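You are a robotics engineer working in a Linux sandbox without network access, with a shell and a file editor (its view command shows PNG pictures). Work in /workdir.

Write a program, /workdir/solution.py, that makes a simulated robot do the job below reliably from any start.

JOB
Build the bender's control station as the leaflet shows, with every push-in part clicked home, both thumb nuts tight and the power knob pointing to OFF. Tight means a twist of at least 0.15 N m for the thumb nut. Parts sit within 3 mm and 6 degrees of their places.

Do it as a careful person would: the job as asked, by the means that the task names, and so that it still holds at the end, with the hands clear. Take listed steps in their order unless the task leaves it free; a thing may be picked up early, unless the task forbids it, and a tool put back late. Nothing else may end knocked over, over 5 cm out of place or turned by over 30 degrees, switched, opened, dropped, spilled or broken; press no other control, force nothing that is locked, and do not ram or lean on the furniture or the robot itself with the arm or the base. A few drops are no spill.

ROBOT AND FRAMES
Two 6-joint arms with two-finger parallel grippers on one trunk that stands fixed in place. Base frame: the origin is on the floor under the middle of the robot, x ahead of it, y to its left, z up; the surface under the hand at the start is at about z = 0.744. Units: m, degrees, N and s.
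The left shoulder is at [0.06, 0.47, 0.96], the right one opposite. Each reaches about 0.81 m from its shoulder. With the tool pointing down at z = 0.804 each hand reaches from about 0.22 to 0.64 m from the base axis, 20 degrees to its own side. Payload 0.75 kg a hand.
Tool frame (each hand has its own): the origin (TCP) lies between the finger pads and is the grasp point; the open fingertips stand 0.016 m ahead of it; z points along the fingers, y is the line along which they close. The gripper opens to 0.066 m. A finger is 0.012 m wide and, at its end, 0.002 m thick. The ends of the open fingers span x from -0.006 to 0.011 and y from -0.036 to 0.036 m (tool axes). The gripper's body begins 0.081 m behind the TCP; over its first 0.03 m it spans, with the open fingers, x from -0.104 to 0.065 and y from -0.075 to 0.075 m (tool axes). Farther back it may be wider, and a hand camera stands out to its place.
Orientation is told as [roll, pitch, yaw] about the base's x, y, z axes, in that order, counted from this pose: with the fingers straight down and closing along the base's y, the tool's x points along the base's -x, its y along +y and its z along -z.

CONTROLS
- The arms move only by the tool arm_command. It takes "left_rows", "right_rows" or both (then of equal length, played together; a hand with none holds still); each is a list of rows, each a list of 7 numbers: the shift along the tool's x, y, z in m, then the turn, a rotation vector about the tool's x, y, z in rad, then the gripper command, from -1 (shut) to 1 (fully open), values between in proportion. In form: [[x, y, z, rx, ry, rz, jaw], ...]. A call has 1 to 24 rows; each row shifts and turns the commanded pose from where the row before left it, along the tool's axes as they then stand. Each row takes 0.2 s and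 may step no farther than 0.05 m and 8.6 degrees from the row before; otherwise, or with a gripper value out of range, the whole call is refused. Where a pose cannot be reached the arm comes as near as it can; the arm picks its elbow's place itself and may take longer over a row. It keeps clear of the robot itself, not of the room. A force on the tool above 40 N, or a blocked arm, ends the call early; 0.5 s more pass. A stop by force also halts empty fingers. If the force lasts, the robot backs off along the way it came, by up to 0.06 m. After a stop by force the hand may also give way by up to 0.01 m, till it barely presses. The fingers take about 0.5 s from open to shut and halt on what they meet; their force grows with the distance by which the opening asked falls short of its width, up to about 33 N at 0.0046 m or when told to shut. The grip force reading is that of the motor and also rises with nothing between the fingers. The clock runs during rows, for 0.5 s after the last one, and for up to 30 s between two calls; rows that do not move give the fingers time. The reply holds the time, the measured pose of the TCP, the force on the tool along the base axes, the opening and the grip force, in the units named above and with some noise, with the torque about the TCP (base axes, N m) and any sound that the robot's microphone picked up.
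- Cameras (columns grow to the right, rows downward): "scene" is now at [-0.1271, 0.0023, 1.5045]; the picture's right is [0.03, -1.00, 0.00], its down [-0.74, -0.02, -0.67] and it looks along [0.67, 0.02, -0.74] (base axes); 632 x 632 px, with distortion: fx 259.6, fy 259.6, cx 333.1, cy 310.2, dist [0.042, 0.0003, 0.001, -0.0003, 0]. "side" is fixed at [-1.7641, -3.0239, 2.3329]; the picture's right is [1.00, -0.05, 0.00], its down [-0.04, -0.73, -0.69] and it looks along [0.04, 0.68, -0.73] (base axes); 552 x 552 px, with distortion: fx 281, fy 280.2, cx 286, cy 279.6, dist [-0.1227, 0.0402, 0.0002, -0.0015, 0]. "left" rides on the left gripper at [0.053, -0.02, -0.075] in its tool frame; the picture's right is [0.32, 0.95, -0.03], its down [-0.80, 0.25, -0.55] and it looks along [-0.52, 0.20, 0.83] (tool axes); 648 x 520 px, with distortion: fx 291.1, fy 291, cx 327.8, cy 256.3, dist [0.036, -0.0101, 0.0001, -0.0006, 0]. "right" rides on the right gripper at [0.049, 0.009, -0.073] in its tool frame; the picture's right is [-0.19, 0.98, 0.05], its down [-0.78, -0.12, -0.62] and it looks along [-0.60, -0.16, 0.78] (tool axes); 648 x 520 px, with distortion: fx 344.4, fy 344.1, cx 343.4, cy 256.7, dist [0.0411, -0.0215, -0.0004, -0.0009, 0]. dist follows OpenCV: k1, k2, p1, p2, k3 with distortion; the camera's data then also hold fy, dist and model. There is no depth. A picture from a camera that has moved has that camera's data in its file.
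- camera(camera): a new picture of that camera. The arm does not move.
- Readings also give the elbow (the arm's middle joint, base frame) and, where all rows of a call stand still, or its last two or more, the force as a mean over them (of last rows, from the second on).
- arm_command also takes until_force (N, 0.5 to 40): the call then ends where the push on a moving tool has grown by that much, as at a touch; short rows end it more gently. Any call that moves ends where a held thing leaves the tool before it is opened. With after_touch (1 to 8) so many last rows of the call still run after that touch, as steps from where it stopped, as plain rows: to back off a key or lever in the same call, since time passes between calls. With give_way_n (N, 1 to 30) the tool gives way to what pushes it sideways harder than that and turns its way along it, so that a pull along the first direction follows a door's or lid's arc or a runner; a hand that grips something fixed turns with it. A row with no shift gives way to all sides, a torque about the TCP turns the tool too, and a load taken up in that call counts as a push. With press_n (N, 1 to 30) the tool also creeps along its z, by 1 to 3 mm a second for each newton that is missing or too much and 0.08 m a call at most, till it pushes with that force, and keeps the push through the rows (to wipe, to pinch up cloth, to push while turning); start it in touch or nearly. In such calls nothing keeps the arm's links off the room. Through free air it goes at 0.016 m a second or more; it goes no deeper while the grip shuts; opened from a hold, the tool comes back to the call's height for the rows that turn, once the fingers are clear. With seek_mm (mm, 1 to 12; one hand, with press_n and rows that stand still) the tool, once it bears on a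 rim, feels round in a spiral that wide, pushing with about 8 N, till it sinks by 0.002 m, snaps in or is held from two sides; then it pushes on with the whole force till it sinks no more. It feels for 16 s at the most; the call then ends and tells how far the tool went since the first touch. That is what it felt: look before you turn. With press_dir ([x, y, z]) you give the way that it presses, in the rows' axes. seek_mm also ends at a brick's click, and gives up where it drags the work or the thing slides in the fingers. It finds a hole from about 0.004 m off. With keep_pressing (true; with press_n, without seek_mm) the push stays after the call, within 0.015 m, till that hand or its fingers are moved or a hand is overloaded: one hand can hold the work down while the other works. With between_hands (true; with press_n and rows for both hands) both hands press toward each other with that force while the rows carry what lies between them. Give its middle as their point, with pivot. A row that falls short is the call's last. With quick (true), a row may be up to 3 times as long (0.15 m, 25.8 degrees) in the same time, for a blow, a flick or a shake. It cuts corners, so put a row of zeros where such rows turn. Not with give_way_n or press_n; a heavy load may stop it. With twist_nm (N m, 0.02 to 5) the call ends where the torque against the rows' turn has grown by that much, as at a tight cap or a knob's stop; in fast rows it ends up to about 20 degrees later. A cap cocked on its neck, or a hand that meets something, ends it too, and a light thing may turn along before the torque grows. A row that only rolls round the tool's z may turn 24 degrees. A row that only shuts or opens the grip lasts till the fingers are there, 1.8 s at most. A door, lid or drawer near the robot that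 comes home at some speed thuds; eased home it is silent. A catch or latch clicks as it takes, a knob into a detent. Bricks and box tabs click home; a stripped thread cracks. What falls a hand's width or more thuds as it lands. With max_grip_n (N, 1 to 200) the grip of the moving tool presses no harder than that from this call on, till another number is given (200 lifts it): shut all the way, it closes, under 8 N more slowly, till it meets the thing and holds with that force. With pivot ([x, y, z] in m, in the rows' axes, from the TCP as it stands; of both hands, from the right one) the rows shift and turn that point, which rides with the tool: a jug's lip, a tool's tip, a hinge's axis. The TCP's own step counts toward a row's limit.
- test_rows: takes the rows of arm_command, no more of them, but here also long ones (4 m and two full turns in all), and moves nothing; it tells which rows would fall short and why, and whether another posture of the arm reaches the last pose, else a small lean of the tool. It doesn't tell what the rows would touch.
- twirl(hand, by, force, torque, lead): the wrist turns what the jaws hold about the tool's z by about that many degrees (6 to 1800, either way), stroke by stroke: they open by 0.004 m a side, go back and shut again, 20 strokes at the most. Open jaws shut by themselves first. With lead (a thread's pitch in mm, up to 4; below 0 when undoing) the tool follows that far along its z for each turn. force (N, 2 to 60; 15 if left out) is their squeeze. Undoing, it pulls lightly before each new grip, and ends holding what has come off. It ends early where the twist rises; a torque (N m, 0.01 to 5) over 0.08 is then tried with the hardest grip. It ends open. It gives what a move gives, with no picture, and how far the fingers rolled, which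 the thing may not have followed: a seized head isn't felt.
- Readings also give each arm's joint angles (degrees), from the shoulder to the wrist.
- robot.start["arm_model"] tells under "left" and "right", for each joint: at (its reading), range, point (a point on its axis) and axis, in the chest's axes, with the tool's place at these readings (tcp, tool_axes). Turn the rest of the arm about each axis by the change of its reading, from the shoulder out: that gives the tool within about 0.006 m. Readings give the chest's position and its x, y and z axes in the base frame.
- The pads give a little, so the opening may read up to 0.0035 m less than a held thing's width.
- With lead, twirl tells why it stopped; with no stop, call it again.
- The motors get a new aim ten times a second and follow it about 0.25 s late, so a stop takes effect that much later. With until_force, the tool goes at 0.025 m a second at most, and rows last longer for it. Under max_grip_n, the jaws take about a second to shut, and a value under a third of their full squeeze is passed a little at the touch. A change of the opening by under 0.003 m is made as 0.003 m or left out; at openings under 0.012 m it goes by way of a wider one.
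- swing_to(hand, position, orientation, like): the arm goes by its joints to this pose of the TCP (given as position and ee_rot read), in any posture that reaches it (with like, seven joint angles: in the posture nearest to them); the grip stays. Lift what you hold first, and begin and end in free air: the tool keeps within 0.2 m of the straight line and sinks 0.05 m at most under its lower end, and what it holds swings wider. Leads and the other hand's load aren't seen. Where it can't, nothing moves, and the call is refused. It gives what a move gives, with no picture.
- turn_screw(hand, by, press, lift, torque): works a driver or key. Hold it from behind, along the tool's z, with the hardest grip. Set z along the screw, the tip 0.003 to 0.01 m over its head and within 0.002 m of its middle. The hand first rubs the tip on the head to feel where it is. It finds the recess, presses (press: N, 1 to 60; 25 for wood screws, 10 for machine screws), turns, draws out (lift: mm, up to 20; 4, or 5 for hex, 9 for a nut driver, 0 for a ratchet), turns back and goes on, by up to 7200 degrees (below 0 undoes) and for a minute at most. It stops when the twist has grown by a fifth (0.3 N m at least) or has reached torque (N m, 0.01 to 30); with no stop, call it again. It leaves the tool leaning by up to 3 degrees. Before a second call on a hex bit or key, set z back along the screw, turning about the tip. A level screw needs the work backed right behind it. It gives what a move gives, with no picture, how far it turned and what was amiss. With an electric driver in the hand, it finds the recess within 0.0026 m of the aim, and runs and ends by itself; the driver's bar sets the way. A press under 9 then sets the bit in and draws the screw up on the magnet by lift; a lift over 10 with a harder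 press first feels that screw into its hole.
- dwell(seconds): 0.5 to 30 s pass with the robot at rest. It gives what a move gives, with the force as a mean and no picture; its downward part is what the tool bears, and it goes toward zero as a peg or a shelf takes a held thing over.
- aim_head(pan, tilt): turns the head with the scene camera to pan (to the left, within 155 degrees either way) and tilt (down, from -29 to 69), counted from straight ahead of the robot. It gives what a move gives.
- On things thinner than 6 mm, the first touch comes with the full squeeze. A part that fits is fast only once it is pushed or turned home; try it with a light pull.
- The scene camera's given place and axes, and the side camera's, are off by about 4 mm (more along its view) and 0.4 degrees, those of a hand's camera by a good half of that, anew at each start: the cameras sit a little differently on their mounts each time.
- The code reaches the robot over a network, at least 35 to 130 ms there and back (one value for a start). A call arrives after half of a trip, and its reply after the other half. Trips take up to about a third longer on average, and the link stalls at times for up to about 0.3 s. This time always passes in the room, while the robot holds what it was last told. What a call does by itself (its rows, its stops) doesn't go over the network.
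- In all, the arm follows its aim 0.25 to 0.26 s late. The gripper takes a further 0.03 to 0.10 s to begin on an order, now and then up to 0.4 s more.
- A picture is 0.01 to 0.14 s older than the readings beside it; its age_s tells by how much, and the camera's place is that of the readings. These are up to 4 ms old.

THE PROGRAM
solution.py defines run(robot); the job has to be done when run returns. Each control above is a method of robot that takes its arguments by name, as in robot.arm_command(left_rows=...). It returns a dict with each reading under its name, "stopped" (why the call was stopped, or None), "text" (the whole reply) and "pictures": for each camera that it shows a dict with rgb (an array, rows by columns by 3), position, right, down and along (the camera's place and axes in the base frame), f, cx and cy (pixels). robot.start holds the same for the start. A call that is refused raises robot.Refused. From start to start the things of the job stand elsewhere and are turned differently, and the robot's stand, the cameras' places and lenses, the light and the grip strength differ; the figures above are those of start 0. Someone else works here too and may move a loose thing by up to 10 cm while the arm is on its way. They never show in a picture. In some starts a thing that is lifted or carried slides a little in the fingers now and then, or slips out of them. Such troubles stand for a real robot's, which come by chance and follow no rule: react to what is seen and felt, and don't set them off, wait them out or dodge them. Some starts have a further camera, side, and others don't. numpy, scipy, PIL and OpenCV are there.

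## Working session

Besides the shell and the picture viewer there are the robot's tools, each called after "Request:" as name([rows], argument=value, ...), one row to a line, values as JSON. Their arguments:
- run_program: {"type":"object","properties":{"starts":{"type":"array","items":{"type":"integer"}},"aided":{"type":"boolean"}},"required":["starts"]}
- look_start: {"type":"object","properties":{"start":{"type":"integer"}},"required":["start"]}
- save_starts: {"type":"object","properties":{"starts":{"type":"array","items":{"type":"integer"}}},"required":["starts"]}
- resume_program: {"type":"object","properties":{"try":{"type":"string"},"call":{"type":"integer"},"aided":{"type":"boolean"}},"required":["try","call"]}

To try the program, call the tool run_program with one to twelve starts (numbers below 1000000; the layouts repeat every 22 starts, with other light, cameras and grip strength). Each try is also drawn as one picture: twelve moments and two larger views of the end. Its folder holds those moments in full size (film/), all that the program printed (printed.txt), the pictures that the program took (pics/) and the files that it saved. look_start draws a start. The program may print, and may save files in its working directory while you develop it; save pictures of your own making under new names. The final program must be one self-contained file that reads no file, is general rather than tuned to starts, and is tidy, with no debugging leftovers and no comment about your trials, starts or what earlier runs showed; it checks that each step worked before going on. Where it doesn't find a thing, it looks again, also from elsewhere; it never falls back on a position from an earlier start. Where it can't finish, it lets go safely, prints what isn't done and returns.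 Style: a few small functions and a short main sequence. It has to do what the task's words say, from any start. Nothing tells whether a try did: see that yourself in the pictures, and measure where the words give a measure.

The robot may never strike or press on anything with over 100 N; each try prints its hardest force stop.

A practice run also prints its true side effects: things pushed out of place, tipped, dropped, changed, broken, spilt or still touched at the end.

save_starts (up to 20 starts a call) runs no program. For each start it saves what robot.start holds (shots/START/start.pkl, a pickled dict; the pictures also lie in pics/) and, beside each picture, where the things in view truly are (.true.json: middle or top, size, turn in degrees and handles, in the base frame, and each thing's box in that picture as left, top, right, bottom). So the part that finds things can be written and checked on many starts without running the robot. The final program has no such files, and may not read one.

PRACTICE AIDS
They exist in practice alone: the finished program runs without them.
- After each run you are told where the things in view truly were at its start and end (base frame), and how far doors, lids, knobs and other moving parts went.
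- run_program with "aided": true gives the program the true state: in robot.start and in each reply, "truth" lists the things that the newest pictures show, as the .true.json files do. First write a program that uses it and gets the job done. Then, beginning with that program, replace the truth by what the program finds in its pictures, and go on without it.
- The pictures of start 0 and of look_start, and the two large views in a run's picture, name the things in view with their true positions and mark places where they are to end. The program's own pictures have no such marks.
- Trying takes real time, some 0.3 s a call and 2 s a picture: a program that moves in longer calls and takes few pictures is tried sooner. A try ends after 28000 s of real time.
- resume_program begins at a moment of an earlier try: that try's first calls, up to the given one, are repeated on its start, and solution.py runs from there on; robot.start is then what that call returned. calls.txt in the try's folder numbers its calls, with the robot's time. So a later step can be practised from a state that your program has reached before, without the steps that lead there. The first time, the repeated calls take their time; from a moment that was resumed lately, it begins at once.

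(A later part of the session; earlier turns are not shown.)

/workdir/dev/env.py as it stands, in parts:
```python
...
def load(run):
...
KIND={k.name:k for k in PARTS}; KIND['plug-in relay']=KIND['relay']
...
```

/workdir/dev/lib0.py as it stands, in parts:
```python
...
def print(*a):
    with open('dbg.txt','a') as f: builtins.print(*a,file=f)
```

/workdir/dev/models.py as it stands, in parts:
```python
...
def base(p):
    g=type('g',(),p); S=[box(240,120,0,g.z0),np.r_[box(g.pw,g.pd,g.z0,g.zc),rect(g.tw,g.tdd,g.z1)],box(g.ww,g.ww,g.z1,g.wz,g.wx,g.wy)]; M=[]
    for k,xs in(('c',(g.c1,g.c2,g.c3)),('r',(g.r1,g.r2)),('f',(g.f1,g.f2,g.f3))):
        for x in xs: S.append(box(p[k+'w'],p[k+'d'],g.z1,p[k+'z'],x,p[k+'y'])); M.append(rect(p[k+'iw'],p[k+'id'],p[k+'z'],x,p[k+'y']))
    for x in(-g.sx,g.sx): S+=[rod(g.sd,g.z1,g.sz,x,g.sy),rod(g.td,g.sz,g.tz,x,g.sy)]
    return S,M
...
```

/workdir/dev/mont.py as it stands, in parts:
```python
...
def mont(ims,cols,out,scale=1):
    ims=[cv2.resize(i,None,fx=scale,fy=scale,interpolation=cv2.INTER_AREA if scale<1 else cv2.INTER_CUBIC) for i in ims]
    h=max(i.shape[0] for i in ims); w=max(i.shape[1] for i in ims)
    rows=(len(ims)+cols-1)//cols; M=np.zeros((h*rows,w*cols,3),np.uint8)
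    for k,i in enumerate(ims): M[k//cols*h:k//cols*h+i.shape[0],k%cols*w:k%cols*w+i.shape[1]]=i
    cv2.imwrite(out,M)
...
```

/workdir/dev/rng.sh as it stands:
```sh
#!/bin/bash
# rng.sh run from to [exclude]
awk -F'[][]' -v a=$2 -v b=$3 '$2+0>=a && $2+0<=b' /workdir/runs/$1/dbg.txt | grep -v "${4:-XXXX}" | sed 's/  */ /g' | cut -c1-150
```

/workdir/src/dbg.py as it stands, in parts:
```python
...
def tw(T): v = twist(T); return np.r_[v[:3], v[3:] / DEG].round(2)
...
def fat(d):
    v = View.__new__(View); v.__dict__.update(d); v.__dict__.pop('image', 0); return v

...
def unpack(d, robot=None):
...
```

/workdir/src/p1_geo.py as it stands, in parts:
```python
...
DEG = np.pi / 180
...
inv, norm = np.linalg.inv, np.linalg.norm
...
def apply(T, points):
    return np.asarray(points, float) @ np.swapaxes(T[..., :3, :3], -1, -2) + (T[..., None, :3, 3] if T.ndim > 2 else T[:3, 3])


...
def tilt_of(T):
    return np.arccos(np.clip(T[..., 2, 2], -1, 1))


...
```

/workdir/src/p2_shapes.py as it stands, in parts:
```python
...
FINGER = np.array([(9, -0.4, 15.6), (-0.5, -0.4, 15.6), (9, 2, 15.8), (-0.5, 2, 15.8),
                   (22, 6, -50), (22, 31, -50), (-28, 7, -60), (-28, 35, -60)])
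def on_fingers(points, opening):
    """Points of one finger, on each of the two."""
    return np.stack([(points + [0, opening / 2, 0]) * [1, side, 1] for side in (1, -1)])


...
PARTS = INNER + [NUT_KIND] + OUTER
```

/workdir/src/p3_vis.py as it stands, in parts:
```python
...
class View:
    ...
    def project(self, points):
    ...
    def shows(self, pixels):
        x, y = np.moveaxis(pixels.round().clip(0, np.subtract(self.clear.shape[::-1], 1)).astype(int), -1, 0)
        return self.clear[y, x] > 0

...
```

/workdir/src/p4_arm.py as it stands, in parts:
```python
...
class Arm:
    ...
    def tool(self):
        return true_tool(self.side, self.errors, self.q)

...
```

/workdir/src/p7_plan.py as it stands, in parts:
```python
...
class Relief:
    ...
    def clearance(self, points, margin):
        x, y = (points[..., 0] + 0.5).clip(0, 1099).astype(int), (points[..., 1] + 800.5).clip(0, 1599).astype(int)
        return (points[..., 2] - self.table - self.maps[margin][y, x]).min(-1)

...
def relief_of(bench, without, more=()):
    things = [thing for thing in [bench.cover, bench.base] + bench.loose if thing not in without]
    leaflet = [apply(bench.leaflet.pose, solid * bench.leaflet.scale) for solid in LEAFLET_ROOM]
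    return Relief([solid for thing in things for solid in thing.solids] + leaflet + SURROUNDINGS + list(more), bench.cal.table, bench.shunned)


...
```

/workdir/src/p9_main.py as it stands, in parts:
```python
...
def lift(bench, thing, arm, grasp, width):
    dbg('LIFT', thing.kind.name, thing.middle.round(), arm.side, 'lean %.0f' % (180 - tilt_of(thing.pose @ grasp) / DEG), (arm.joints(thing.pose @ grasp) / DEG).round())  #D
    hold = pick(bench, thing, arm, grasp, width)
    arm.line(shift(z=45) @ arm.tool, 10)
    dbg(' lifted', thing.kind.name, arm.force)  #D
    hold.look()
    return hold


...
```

```bash
cd /workdir/dev && cat mont.py env.py; cat ../src/dbg.py; sed -n 20,50p ../runs/043_start89/dbg.txt | sed 's/  */ /g' | cut -c1-150; ls ../runs/043_start89 | grep -v "^[dec][0-9]"
```

```text
import sys,cv2,numpy as np,os
def mont(ims,cols,out,scale=1):
    ims=[cv2.resize(i,None,fx=scale,fy=scale,interpolation=cv2.INTER_AREA if scale<1 else cv2.INTER_CUBIC) for i in ims]
    h=max(i.shape[0] for i in ims); w=max(i.shape[1] for i in ims)
    rows=(len(ims)+cols-1)//cols; M=np.zeros((h*rows,w*cols,3),np.uint8)
    for k,i in enumerate(ims): M[k//cols*h:k//cols*h+i.shape[0],k%cols*w:k%cols*w+i.shape[1]]=i
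    cv2.imwrite(out,M)
if __name__=='__main__':
    out,cols,scale=sys.argv[1],int(sys.argv[2]),float(sys.argv[3]); ims=[]
    for f in sys.argv[4:]:
        i=cv2.imread(f); cv2.putText(i,os.path.basename(f)[:-4],(5,20),0,0.6,(0,255,255),2); ims.append(i)
    mont(ims,cols,out,scale)
import glob,sys
sys.path.insert(0,'/workdir/dev')
for f in sorted(glob.glob('/workdir/src/p?_*.py'))+['/workdir/src/dbg.py']: exec(compile(open(f).read(),f,'exec'))
from mont import mont
def load(run):
    D=pickle.load(open(f'/workdir/runs/{run}/D.pkl','rb')); arms=[]
    for s in D['arms']:
        a=Arm.__new__(Arm); a.__dict__.update(s); arms.append(a)
    cal=Calibration(arms); cal.__dict__.update(D['cal']); cal.sightings=dict(zip(arms,D['sight']))
    b=Bench.__new__(Bench); b.arms=arms; b.cal=cal
    b.leaflet,b.cover,b.base=[Thing(k,*x) for k,x in zip((LEAFLET_KIND,COVER_KIND,BASE_KIND),D['big'])]
    views=[]
    for tag,d,tr in D['data']:
        v=fat(d); v.tag=tag; v.truth=tr
        if tag!='scene':
            v.arm=a=arms[v.side=='right']; v.camera0=v.camera; v.tool=true_tool(a.side,a.errors,v.q); v.camera=v.tool@nudge(a.errors[12:])@a.mount
        views.append(v)
    return b,views,D['tr']
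KIND={k.name:k for k in PARTS}; KIND['plug-in relay']=KIND['relay']
RUNS=[f'029_start{s}' for s in (45,48,50,51,56,57,58)]
def true_things(b,V):
    tr=[]
    for v in V: tr+=[t for t in v.truth if 'centre' in t and all(t['centre']!=u['centre'] for u in tr)]
    M=b.base.pose@inv([true_pose(t) for t in tr if 'station base' in t['name']][0])
    return [Thing(KIND[t['name']],M@true_pose(t)@shift(y=-KIND[t['name']].shape.middle[1]),b.cal.scale) for t in tr if 'station' not in t['name']]

# ---- development only
import pickle, time, os, sys, traceback
np.set_printoptions(precision=2, suppress=True, linewidth=220)
LOG = []
def dbg(*a):
    with open('dbg.txt', 'a') as f: print(f'[{Spy.n}]', *a, file=f)
class Spy:
    n = 0
    def __init__(s, robot): s.r = robot; s.start = robot.start; s.Refused = robot.Refused; s.truth = robot.start.get('truth')
    def __getattr__(s, name):
        def call(**k):
            r = getattr(s.r, name)(**k); Spy.n += 1; s.last = r
            if r.get('truth'): s.truth = r['truth']
            if name != 'camera':
                for l in r['text'].split('\n'):
                    if not l.startswith(('time', 'left_', 'right_', 'chest', 'head', 'left joints', 'right joints', 'stops so far')): dbg('   >>', l)
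            return r
        return call
def true_pose(t): return flat(t['centre'][0] * 1e3, t['centre'][1] * 1e3, t['foot_top_z'][0] * 1e3, t['yaw'] * DEG)
def draw(v, items, k=2, crop=None):
    im = cv2.resize(v.rgb[..., ::-1], None, fx=k, fy=k, interpolation=cv2.INTER_CUBIC); U = []
    for sh, T, sc in items:
        u = v.edges(sh, T, sc)[1]; U.append(u)
        for p in u: cv2.circle(im, tuple(((p + .5) * k - .5).round().astype(int).tolist()), 0 if k < 3 else 1, (255, 0, 255), -1)
    if crop:
        c = (v.project(apply(items[0][1], items[0][0].corners.mean(0))) * k).astype(int); im = cv2.getRectSubPix(im, (crop, crop), (float(c[0]) + .5, float(c[1]) + .5))
    return im
def tw(T): v = twist(T); return np.r_[v[:3], v[3:] / DEG].round(2)
def off(A, B): return np.r_[A[:3, 3] - B[:3, 3], twist(A @ inv(B))[3:] / DEG].round(2)
def slim(v):
    import copy
    v = copy.copy(v); v.__dict__.pop('image', 0); v.__dict__.pop('hues',0); v.__dict__.pop('floor',0); v.__dict__.pop('edge_maps',0); v.clear = v.clear.copy()
    if hasattr(v, 'arm'): v.side = v.arm.side; v.arm = None
    return v.__dict__
def fat(d):
    v = View.__new__(View); v.__dict__.update(d); v.__dict__.pop('image', 0); return v

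RESUME = None
def snap(name, v, items, kind=None, guess=None):
    cv2.imwrite('d%04d_%s.jpg' % (Spy.n, name), draw(v, items, 1.5)[:560])
    d = slim(v); d['rgb'] = cv2.imencode('.png', d['rgb'])[1]; d['clear'] = cv2.imencode('.png', d['clear'])[1]
    pickle.dump((d, kind, guess, items[0][1], items[0][2]), open('e%04d_%s.pkl' % (Spy.n, name), 'wb'))
def unsnap(path):
    d, *rest = pickle.load(open(path, 'rb')); d['rgb'] = cv2.imdecode(d['rgb'], -1); d['clear'] = cv2.imdecode(d['clear'], -1); return fat(d), *rest
def final_look(b):
    ims = [v.rgb[:340, ::, ::-1] for a in b.arms if (v := b.look_at(a, b.station.middle + (0, 0, 30), 200, 20, -20 * HANDED[a.side] * 2))]
    if ims: cv2.imwrite('end.jpg', np.hstack(ims))
    import resource; dbg('END cpu %.0f' % time.process_time(), 'MB', resource.getrusage(0).ru_maxrss // 1024)
def pack(b):
    th = lambda t: (t.kind.name, t.pose, t.scale, [(k.name, at) for k, at in t.fitted]); every = b.big + b.loose
    return dict(n=Spy.n, arms=[{k: v for k, v in a.__dict__.items() if k != 'robot'} for a in b.arms], cal=dict(table=b.cal.table, scale=b.cal.scale, places=b.cal.places), sight=[b.cal.sightings[a] for a in b.arms],
        things=[th(t) for t in every], out=[b.arms.index(a) for a in b.out], station=every.index(b.station), astray=[every.index(t) for t in b.astray],
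        rest={k: v for k, v in b.__dict__.items() if k in ('reserved', 'cleared', 'last_seen')}, hold=b.hold and (b.arms.index(b.hold.arm), every.index(b.hold.thing), {k: v for k, v in b.hold.__dict__.items() if k not in ('bench', 'arm', 'thing')}))
def unpack(d, robot=None):
    K = {k.name: k for k in PARTS + [LEAFLET_KIND, COVER_KIND, BASE_KIND]}
    def th(x): t = Thing(K[x[0]], x[1], x[2]); t.fitted = [(K[f[0]], f[1] if len(f) == 2 else f[1][:3, 3] / x[2]) for f in x[3]]; return t
    b = Bench.__new__(Bench); b.robot = robot; b.arms = []
    for s in d['arms']: a = Arm.__new__(Arm); a.__dict__.update(s); a.robot = robot; b.arms.append(a)
    b.cal = Calibration(b.arms); b.cal.__dict__.update(d['cal']); b.cal.sightings = dict(zip(b.arms, d['sight'])); every = [th(x) for x in d['things']]
    b.leaflet, b.cover, b.base = b.big = every[:3]; b.loose = every[3:]; b.out = [b.arms[i] for i in d['out']]; b.station = every[d['station']]; b.astray = [every[i] for i in d['astray']]; b.__dict__.update(d['rest']); b.hold = None; b.shunned = []
    if d['hold']: h = b.hold = Hold.__new__(Hold); h.bench, h.arm, h.thing = b, b.arms[d['hold'][0]], every[d['hold'][1]]; h.__dict__.update(d['hold'][2])
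    return b
def checkpoint(b, name, *a): pickle.dump(pack(b), open('c%d.pkl' % Spy.n, 'wb')); dbg('=====', name, *[getattr(x, 'name', x) for x in a], 'cpu %.0f' % time.process_time())
def keep(name, b, views): pickle.dump((pack(b), [slim(v) for v in views]), open('%s%d.pkl' % (name, Spy.n), 'wb'))
def restore(robot, path, steps):
    d = pickle.load(open('/workdir/runs/' + path + '.pkl', 'rb')); b = unpack(d, robot); Spy.n = d['n']
    del steps[:len(b.base.fitted) + len(b.cover.fitted) + (b.station is b.cover)]
    return b
[63] measure cover left (230, 0, 0, 0) score 0.83 [-8.46 1.49 -4.15 0.05 -0.05 1.49] scale 1.080 table 740.4
[66] measure cover left (220, 5, 70, 20) score 0.84 [ 0.24 0.12 -0.07 0.12 -0.13 0. ] scale 1.080 table 740.4
[69] measure cover left (220, 5, -70, -20) score 0.84 [-0.15 0.18 0.06 0.13 -0. 0. ] scale 1.080 table 740.4
[69] ===== fit relay (-60, 31, 10) cpu 55
[339] search 83 views ['relay', 'fuse carrier', 'green contact block']
[339] cand 0.76 green contact block [579. -77. 761.] tilt 0 13 True
[339] cand 0.75 red contact block [378. -63. 761.] tilt 0 6 True
[339] cand 0.75 fuse carrier [540. -46. 757.] tilt 0 7 True
[339] cand 0.75 lamp lens [248. 484. 753.] tilt 0 3 True
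[339] cand 0.75 thumb nut [364. 346. 749.] tilt 0 6 True
[339] cand 0.74 pilot bulb [374. 381. 752.] tilt 0 6 True
[339] cand 0.74 thumb nut [292. 344. 749.] tilt 0 7 True
[339] cand 0.74 fuse carrier [421. -26. 757.] tilt 0 6 True
[339] cand 0.74 green contact block [ 645. -174. 761.] tilt 0 12 True
[339] cand 0.73 stop button cap [442. -87. 758.] tilt 0 6 True
[339] cand 0.72 relay [630. -91. 763.] tilt 0 18 True
[339] cand 0.71 relay [ 560. -133. 763.] tilt 0 6 True
[339] cand 0.65 green button cap [ 478. -196. 752.] tilt 0 4 True
[339] cand 0.64 black button cap [ 525. -102. 752.] tilt 0 11 True
[339] cand 0.61 fuse carrier [ 713. -209. 757.] tilt 0 8 True
[339] cand 0.46 power knob [575. 18. 756.] tilt 0 14 True
[339] cand 0.46 power knob [576. 18. 756.] tilt 0 14 True
[339] cand 0.44 power knob [565. -17. 754.] tilt 122 11 True
[339] cand 0.44 power knob [565. -19. 754.] tilt 122 11 True
[365] station search
[496] search 122 views ['power knob']
[496] cand 0.52 power knob [565. -17. 754.] tilt 122 16 True
[496] ===== fit relay (-60, 31, 10) cpu 328
[496] DRAG base [315. 35. 740.51 0. 0. -90. ] ['red contact block', 'fuse carrier'] left [-72.9 -21.92 38.4 0. 0. 90. ]
[496] LIFT red contact block [378. -63. 761.] right lean 0 [ 50. 46. 74. 3. 64. -21.]
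[502] check red contact block 0.80 [ 0.28 -1.14 0. -0. 0. 2.07]
anchor.txt
calls.txt
dbg.txt
end.jpg
film
film.png
pics
printed.txt
search1607.pkl
search1774.pkl
search339.pkl
search496.pkl
solution.py
station365.pkl
```

```bash
cd /workdir/dev && R=../runs/043_start89 && python3 mont.py /tmp/m.png 3 0.55 $R/d1436_check.jpg $R/d1444_held.jpg $R/d1459_check.jpg $R/d1464_check.jpg $R/d1475_held.jpg $R/d1533_held.jpg
```

```text
(no output)
```

View /tmp/m.png

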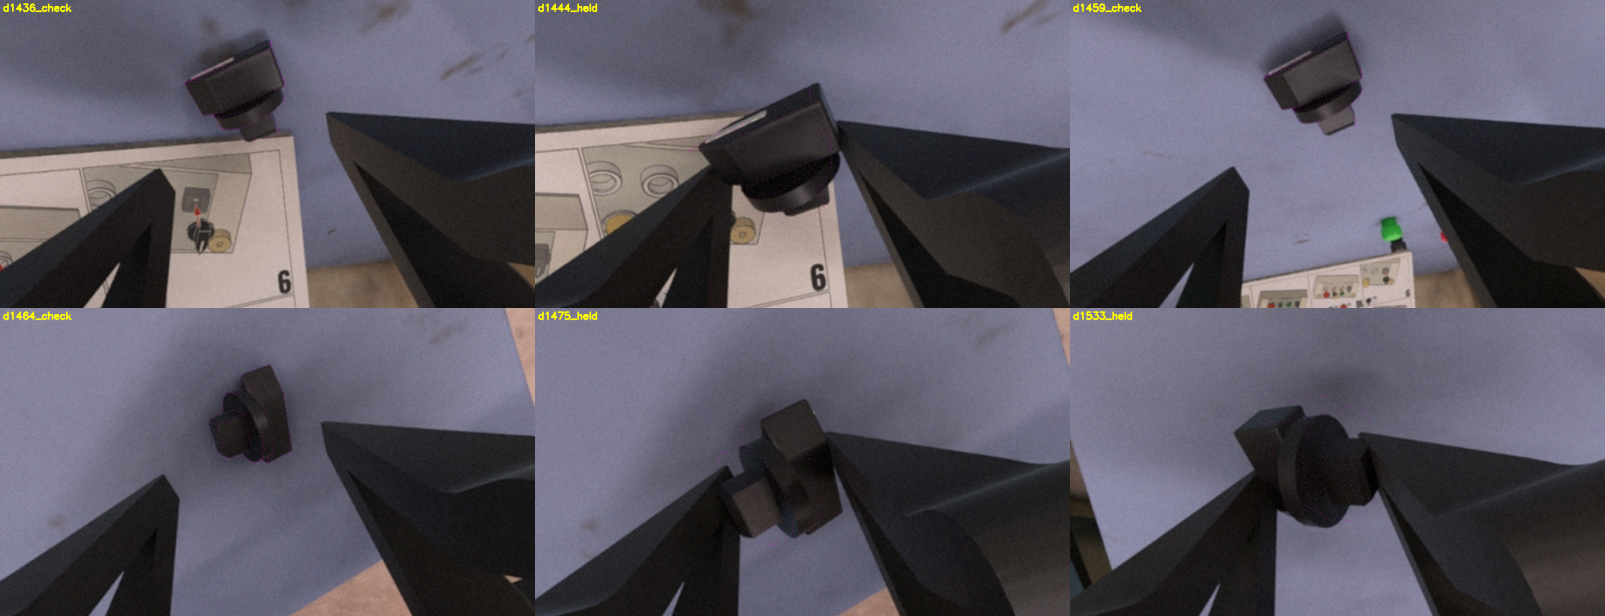

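```bash
cd /workdir/dev && cat > t30.py <<'E'
from env import *
d,V=pickle.load(open('/workdir/runs/043_start89/search339.pkl','rb')); b=unpack(d)
ims=[]
for k,v in enumerate(V):
    v=fat(v); p=v.project(np.array([570,0,756.]))
    if v.shows(p) and norm(v.camera[:3,3]-(570,0,756))<450:
        im=cv2.getRectSubPix(v.rgb[...,::-1].copy(),(160,160),tuple(map(float,p))); cv2.putText(im,f'{k} {v.side}',(3,14),0,.5,(0,255,255),1); ims.append(im)
mont(ims,10,'/tmp/m.png')
k=KIND['power knob']
for r in k.rests: print(tilt_of(r)/DEG, r[2,:3])
for kk in PARTS: print(kk.name,[round(tilt_of(r)/DEG) for r in kk.rests])
E
python3 t30.py
```

```text
0.0 [0. 0. 1.]
180.0 [ 0.  0. -1.]
59.00000000000001 [0.   0.86 0.52]
121.99999999999999 [ 0.85  0.   -0.53]
54.0 [ 0.   -0.81  0.59]
121.99999999999999 [-0.85 -0.   -0.53]
relay [0, 180, 90, 90]
fuse carrier [0, 180, 90, 90]
green contact block [0, 180, 90, 90]
red contact block [0, 180, 90, 90]
thumb nut [0, 180, 90]
pilot bulb [0, 180, 90]
lamp lens [0, 180, 90, 125]
power knob [0, 180, 59, 122, 54, 122]
green button cap [0, 180, 90]
black button cap [0, 180, 90]
stop button cap [0, 180, 63, 90]
```

View /tmp/m.png

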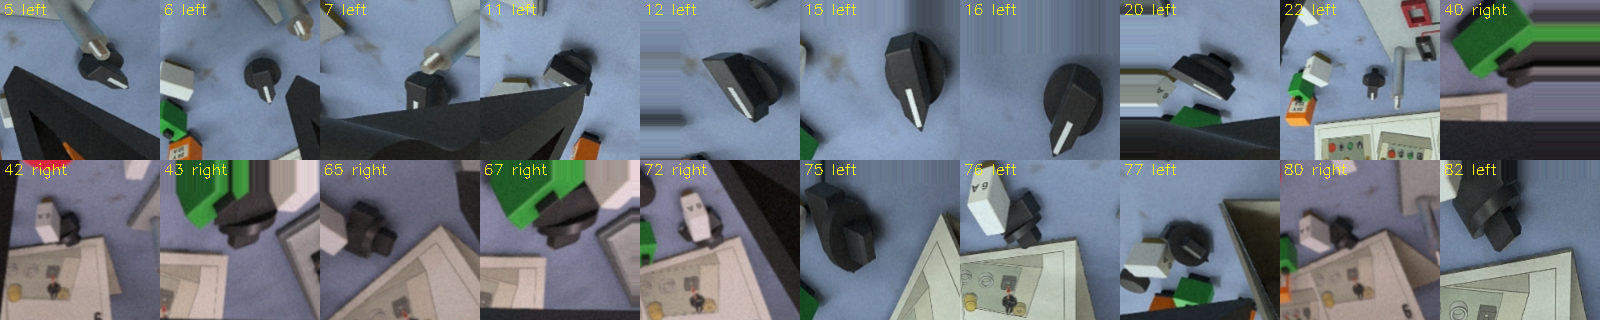

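```bash
cd /workdir/dev && cat > t31.py <<'E'
from env import *
d,V=pickle.load(open('/workdir/runs/043_start89/search339.pkl','rb')); b=unpack(d)
print('leaflet',tw(b.leaflet.pose),b.leaflet.scale,'base',tw(b.base.pose),'table',b.cal.table)
R=relief_of(b,[])
ims=[]
for k,v in enumerate(V):
    v=fat(v); a=b.arms[v.side=='right']
    if 18<k<44:
        body=apply(v.tool,a.body)
        print(k,v.side,v.tool[:3,3].round(),'lean %.0f'%(180-tilt_of(v.tool)/DEG),(v.q/DEG).round(),'clear %.0f %.0f'%(R.clearance(body,1),R.clearance(apply(v.tool,on_fingers(FINGER,66).reshape(-1,3)),1)))
        im=v.rgb[...,::-1].copy(); cv2.putText(im,f'{k} {v.side}',(3,30),0,1,(0,255,255),2); ims.append(im)
mont(ims[2:23],7,'/tmp/m.png',0.36)
E
python3 t31.py; ./rng.sh 043_start89 69 338; awk '$1>130 && $1<215' ../runs/043_start89/anchor.txt | cut -c1-70 | head -30
```

```text
leaflet [674.07  97.98 744.    -0.     0.   -71.91] 1.0500000000000003 base [452.43 154.07 740.51   0.     0.   -77.96] table 740.4275018251944
19 left [578.  64. 872.] lean 40 [ 48.  57.  42. -35.  62.  70.] clear 97 113
20 left [677. 247. 878.] lean 25 [ 15.  60.  30.  20.  71. -45.] clear -67 -73
21 left [667. 267. 872.] lean 20 [19. 52. 45.  2. 63.  3.] clear -18 -55
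22 left [292.  81. 876.] lean 10 [62. 21. 98. -6. 53. 50.] clear 191 118
23 left [678. 357. 875.] lean 20 [  6.  53.  42.  17.  70. -44.] clear -21 -10
24 left [612.  54. 875.] lean 35 [38. 55. 44.  0. 46.  5.] clear 127 116
25 right [ 240. -510.  897.] lean 10 [-17. -17. 142.   5.  68.  43.] clear 67 137
26 right [ 224. -498.  893.] lean 20 [-12. -11. 140.   3.  75. -36.] clear 190 130
27 right [ 228. -427.  891.] lean 20 [ 10. -10. 139.   5.  75.   3.] clear 191 135
28 right [ 221. -312.  884.] lean 20 [ 40.  -1. 130.   6.  74.  40.] clear 124 122
29 right [ 220. -173.  892.] lean 20 [ 60.  17. 103.   3.  84. -36.] clear 50 108
30 right [ 208. -292.  882.] lean 10 [ 49. -19. 147.   2.  45.   6.] clear 13 12
31 right [ 477. -511.  883.] lean 20 [-9. 32. 80.  5. 91. 38.] clear 181 121
32 right [ 387. -161.  880.] lean 10 [44. 20. 99. -5. 58. 48.] clear 184 122
33 right [ 434. -469.  881.] lean 10 [ -2.   7. 119.   3.  48.   3.] clear 185 124
34 right [ 436. -349.  879.] lean 10 [ 12.  11. 112.  12.  53. -47.] clear 184 122
35 right [ 544. -446.  879.] lean 10 [ 3. 27. 88. -4. 62. 46.] clear 183 121
36 right [ 519. -350.  881.] lean 10 [13. 23. 94.  3. 56.  2.] clear 185 124
37 right [ 618. -259.  878.] lean 10 [ 16.  51.  44.  10.  81. -40.] clear 183 121
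38 right [ 686. -376.  872.] lean 25 [ 12.  53.  44. -16.  70.  52.] clear 158 114
39 right [ 655. -431.  881.] lean 10 [ 2. 49. 48.  3. 77.  1.] clear 185 123
40 right [ 669. -268.  876.] lean 30 [ 10.  51.  48.  27.  64. -55.] clear 155 118
41 right [ 647. -167.  874.] lean 30 [ 32.  61.  30. -20.  74.  53.] clear 153 115
42 right [ 301. -120.  881.] lean 10 [ 54.  14. 108.   3.  51.   2.] clear 185 124
43 right [ 651. -196.  874.] lean 40 [ 14.  51.  53.  41.  58. -68.] clear 139 115
[69] measure cover left (220, 5, -70, -20) score 0.84 [-0.15 0.18 0.06 0.13 -0. 0. ] scale 1.080 table 740.4
[69] ===== fit relay (-60, 31, 10) cpu 55
132 left 0.21 0.0 -0.1 0.0 0.0 0.0 0.02 -0.05 0.36 0.04 -0.15 -0.08
135 left -0.5 0.1 -0.4 0.02 0.1 0.0 0.07 -0.16 0.34 0.09 -0.18 0.01
138 left -0.41 0.4 -0.6 0.0 0.01 -0.11 -0.03 -0.14 0.41 0.17 -0.14 -0.
141 left 1.32 -0.08 0.48 -0.07 -0.06 -0.08 -0.05 0.08 -0.06 0.14 -0.06
144 left -0.11 -0.52 -0.31 -0.05 -0.08 -0.11 0.07 -0.2 0.48 0.09 -0.42
147 left -0.21 0.2 0.0 -0.0 0.1 0.1 0.07 0.08 0.26 0.0 -0.13 0.12
149 right -0.11 -0.21 -0.3 0.0 -0.0 -0.1 -0.07 -0.17 0.14 0.1 0.1 -0.0
152 right 0.0 0.0 0.0 0.0 -0.0 -0.0 0.02 -0.12 0.1 0.12 0.07 -0.03
155 right 0.1 0.11 -0.0 0.0 -0.0 -0.0 0.12 -0.01 0.1 0.01 0.06 0.08
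158 right -0.12 0.31 -0.23 -0.09 0.1 0.13 0.16 0.08 0.04 -0.05 0.14 0.
161 right 0.1 0.1 -0.0 -0.0 -0.0 -0.0 0.11 0.02 0.04 0.01 0.01 0.03
164 right -0.44 -1.45 -0.39 -0.0 -0.0 -0.1 -0.03 0.04 0.32 0.07 -0.13 
167 right 0.37 0.12 -0.26 0.02 0.27 -0.05 -0.01 0.22 -0.01 0.05 0.1 0.
170 right 0.08 0.23 0.03 0.0 -0.1 0.1 0.0 0.07 0.17 0.08 0.01 -0.0
173 right -0.02 -0.24 0.41 0.07 -0.1 0.11 -0.14 0.04 0.27 0.13 -0.05 -
176 right -0.0 0.2 -0.0 -0.01 0.0 0.1 -0.02 0.15 0.03 0.12 0.05 -0.23
179 right 0.11 -0.41 0.0 0.0 -0.0 -0.1 -0.03 0.11 -0.03 0.06 0.01 -0.0
182 right -0.0 0.1 -0.0 0.0 -0.0 0.0 -0.04 0.13 0.08 0.05 0.0 -0.16
185 right -0.2 0.2 -0.4 0.0 -0.0 0.01 0.0 -0.01 0.24 0.02 -0.17 -0.23
188 right -0.07 -0.85 -0.02 -0.03 0.13 -0.05 -0.0 0.01 -0.04 -0.15 0.0
191 right -0.49 -0.13 -0.14 -0.01 0.2 -0.02 -0.01 -0.01 0.05 -0.08 -0.
194 right -0.11 0.41 -0.2 0.0 -0.0 0.0 0.03 0.12 -0.04 0.08 -0.03 -0.0
197 right -0.21 0.39 -0.0 0.01 -0.0 -0.1 0.1 -0.02 0.12 -0.16 -0.03 -0
200 right -0.89 -0.34 -0.22 0.05 0.08 0.12 0.09 0.09 0.13 -0.16 0.01 -
203 right 1.18 -0.28 0.26 0.22 -0.18 0.04 0.01 0.19 -0.14 0.16 -0.02 -
207 right -1.25 0.91 -1.03 0.01 0.01 0.01 0.1 0.25 -0.26 -0.04 0.23 -0
210 right -0.07 -0.83 -0.73 0.06 0.05 0.06 0.0 -0.12 0.33 -0.03 -0.23 
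213 right -0.58 -0.94 -0.4 -0.06 0.08 -0.0 -0.09 0.1 0.06 0.08 0.04 -0
```

View /tmp/m.png

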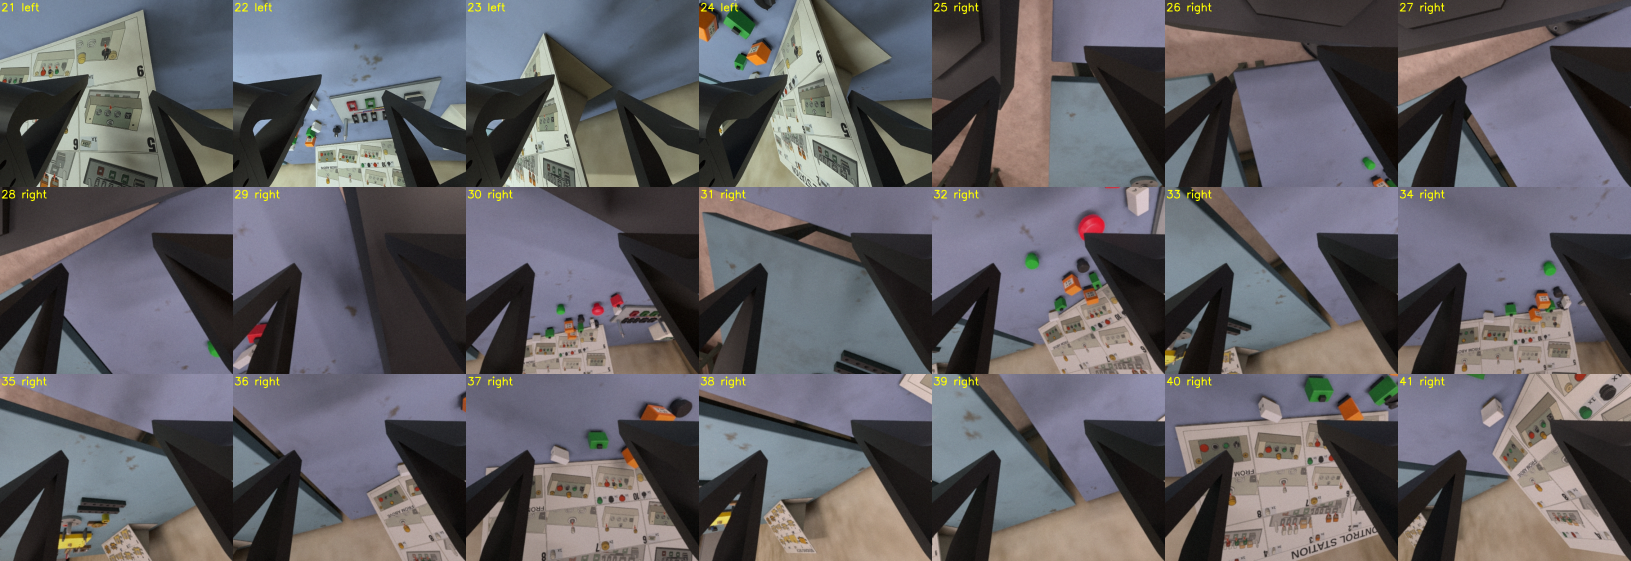

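```bash
cd /workdir/dev && ls ../runs/043_start89/film | head -20; R=../runs/043_start89/film; python3 mont.py /tmp/m.png 3 0.7 $(ls $R/* | sed -n '1p;2p;12p')
```

```text
00_0s.png
01_79s.png
02_176s.png
03_350s.png
04_692s.png
05_976s.png
06_1341s.png
07_1843s.png
08_2518s.png
09_2940s.png
10_3437s.png
11_3887s.png
```

View /tmp/m.png

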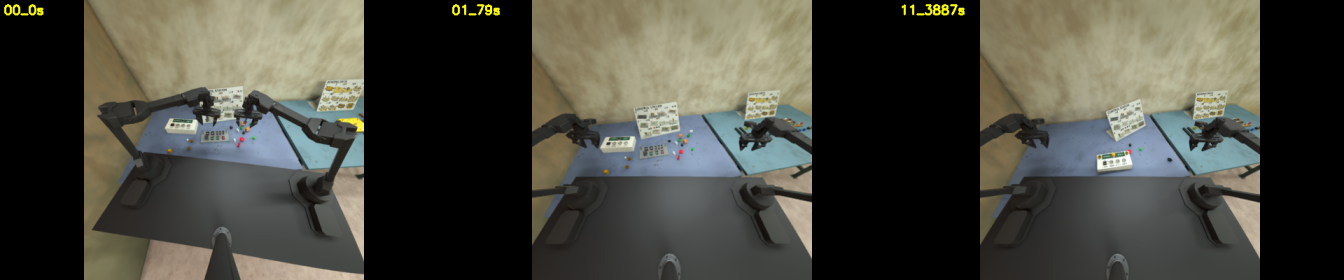

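```bash
cd /workdir/dev && cat > leaf.py <<'E'
import cv2,glob,sys,numpy as np
from mont import mont
ims=[]
for d in sorted(sum([glob.glob(f'/workdir/runs/{p}_*') for p in sys.argv[1:]],[])):
    F=sorted(glob.glob(d+'/film/*')); a,b=cv2.imread(F[1]),cv2.imread(F[-1])
    im=np.vstack([x[120:240,200:440] for x in (a,b)]); cv2.putText(im,d[14:].replace('start',''),(3,14),0,.5,(0,0,255),1); ims.append(im)
mont(ims,7,'/tmp/m.png')
E
python3 leaf.py 039 041 043
```

```text
(no output)
```

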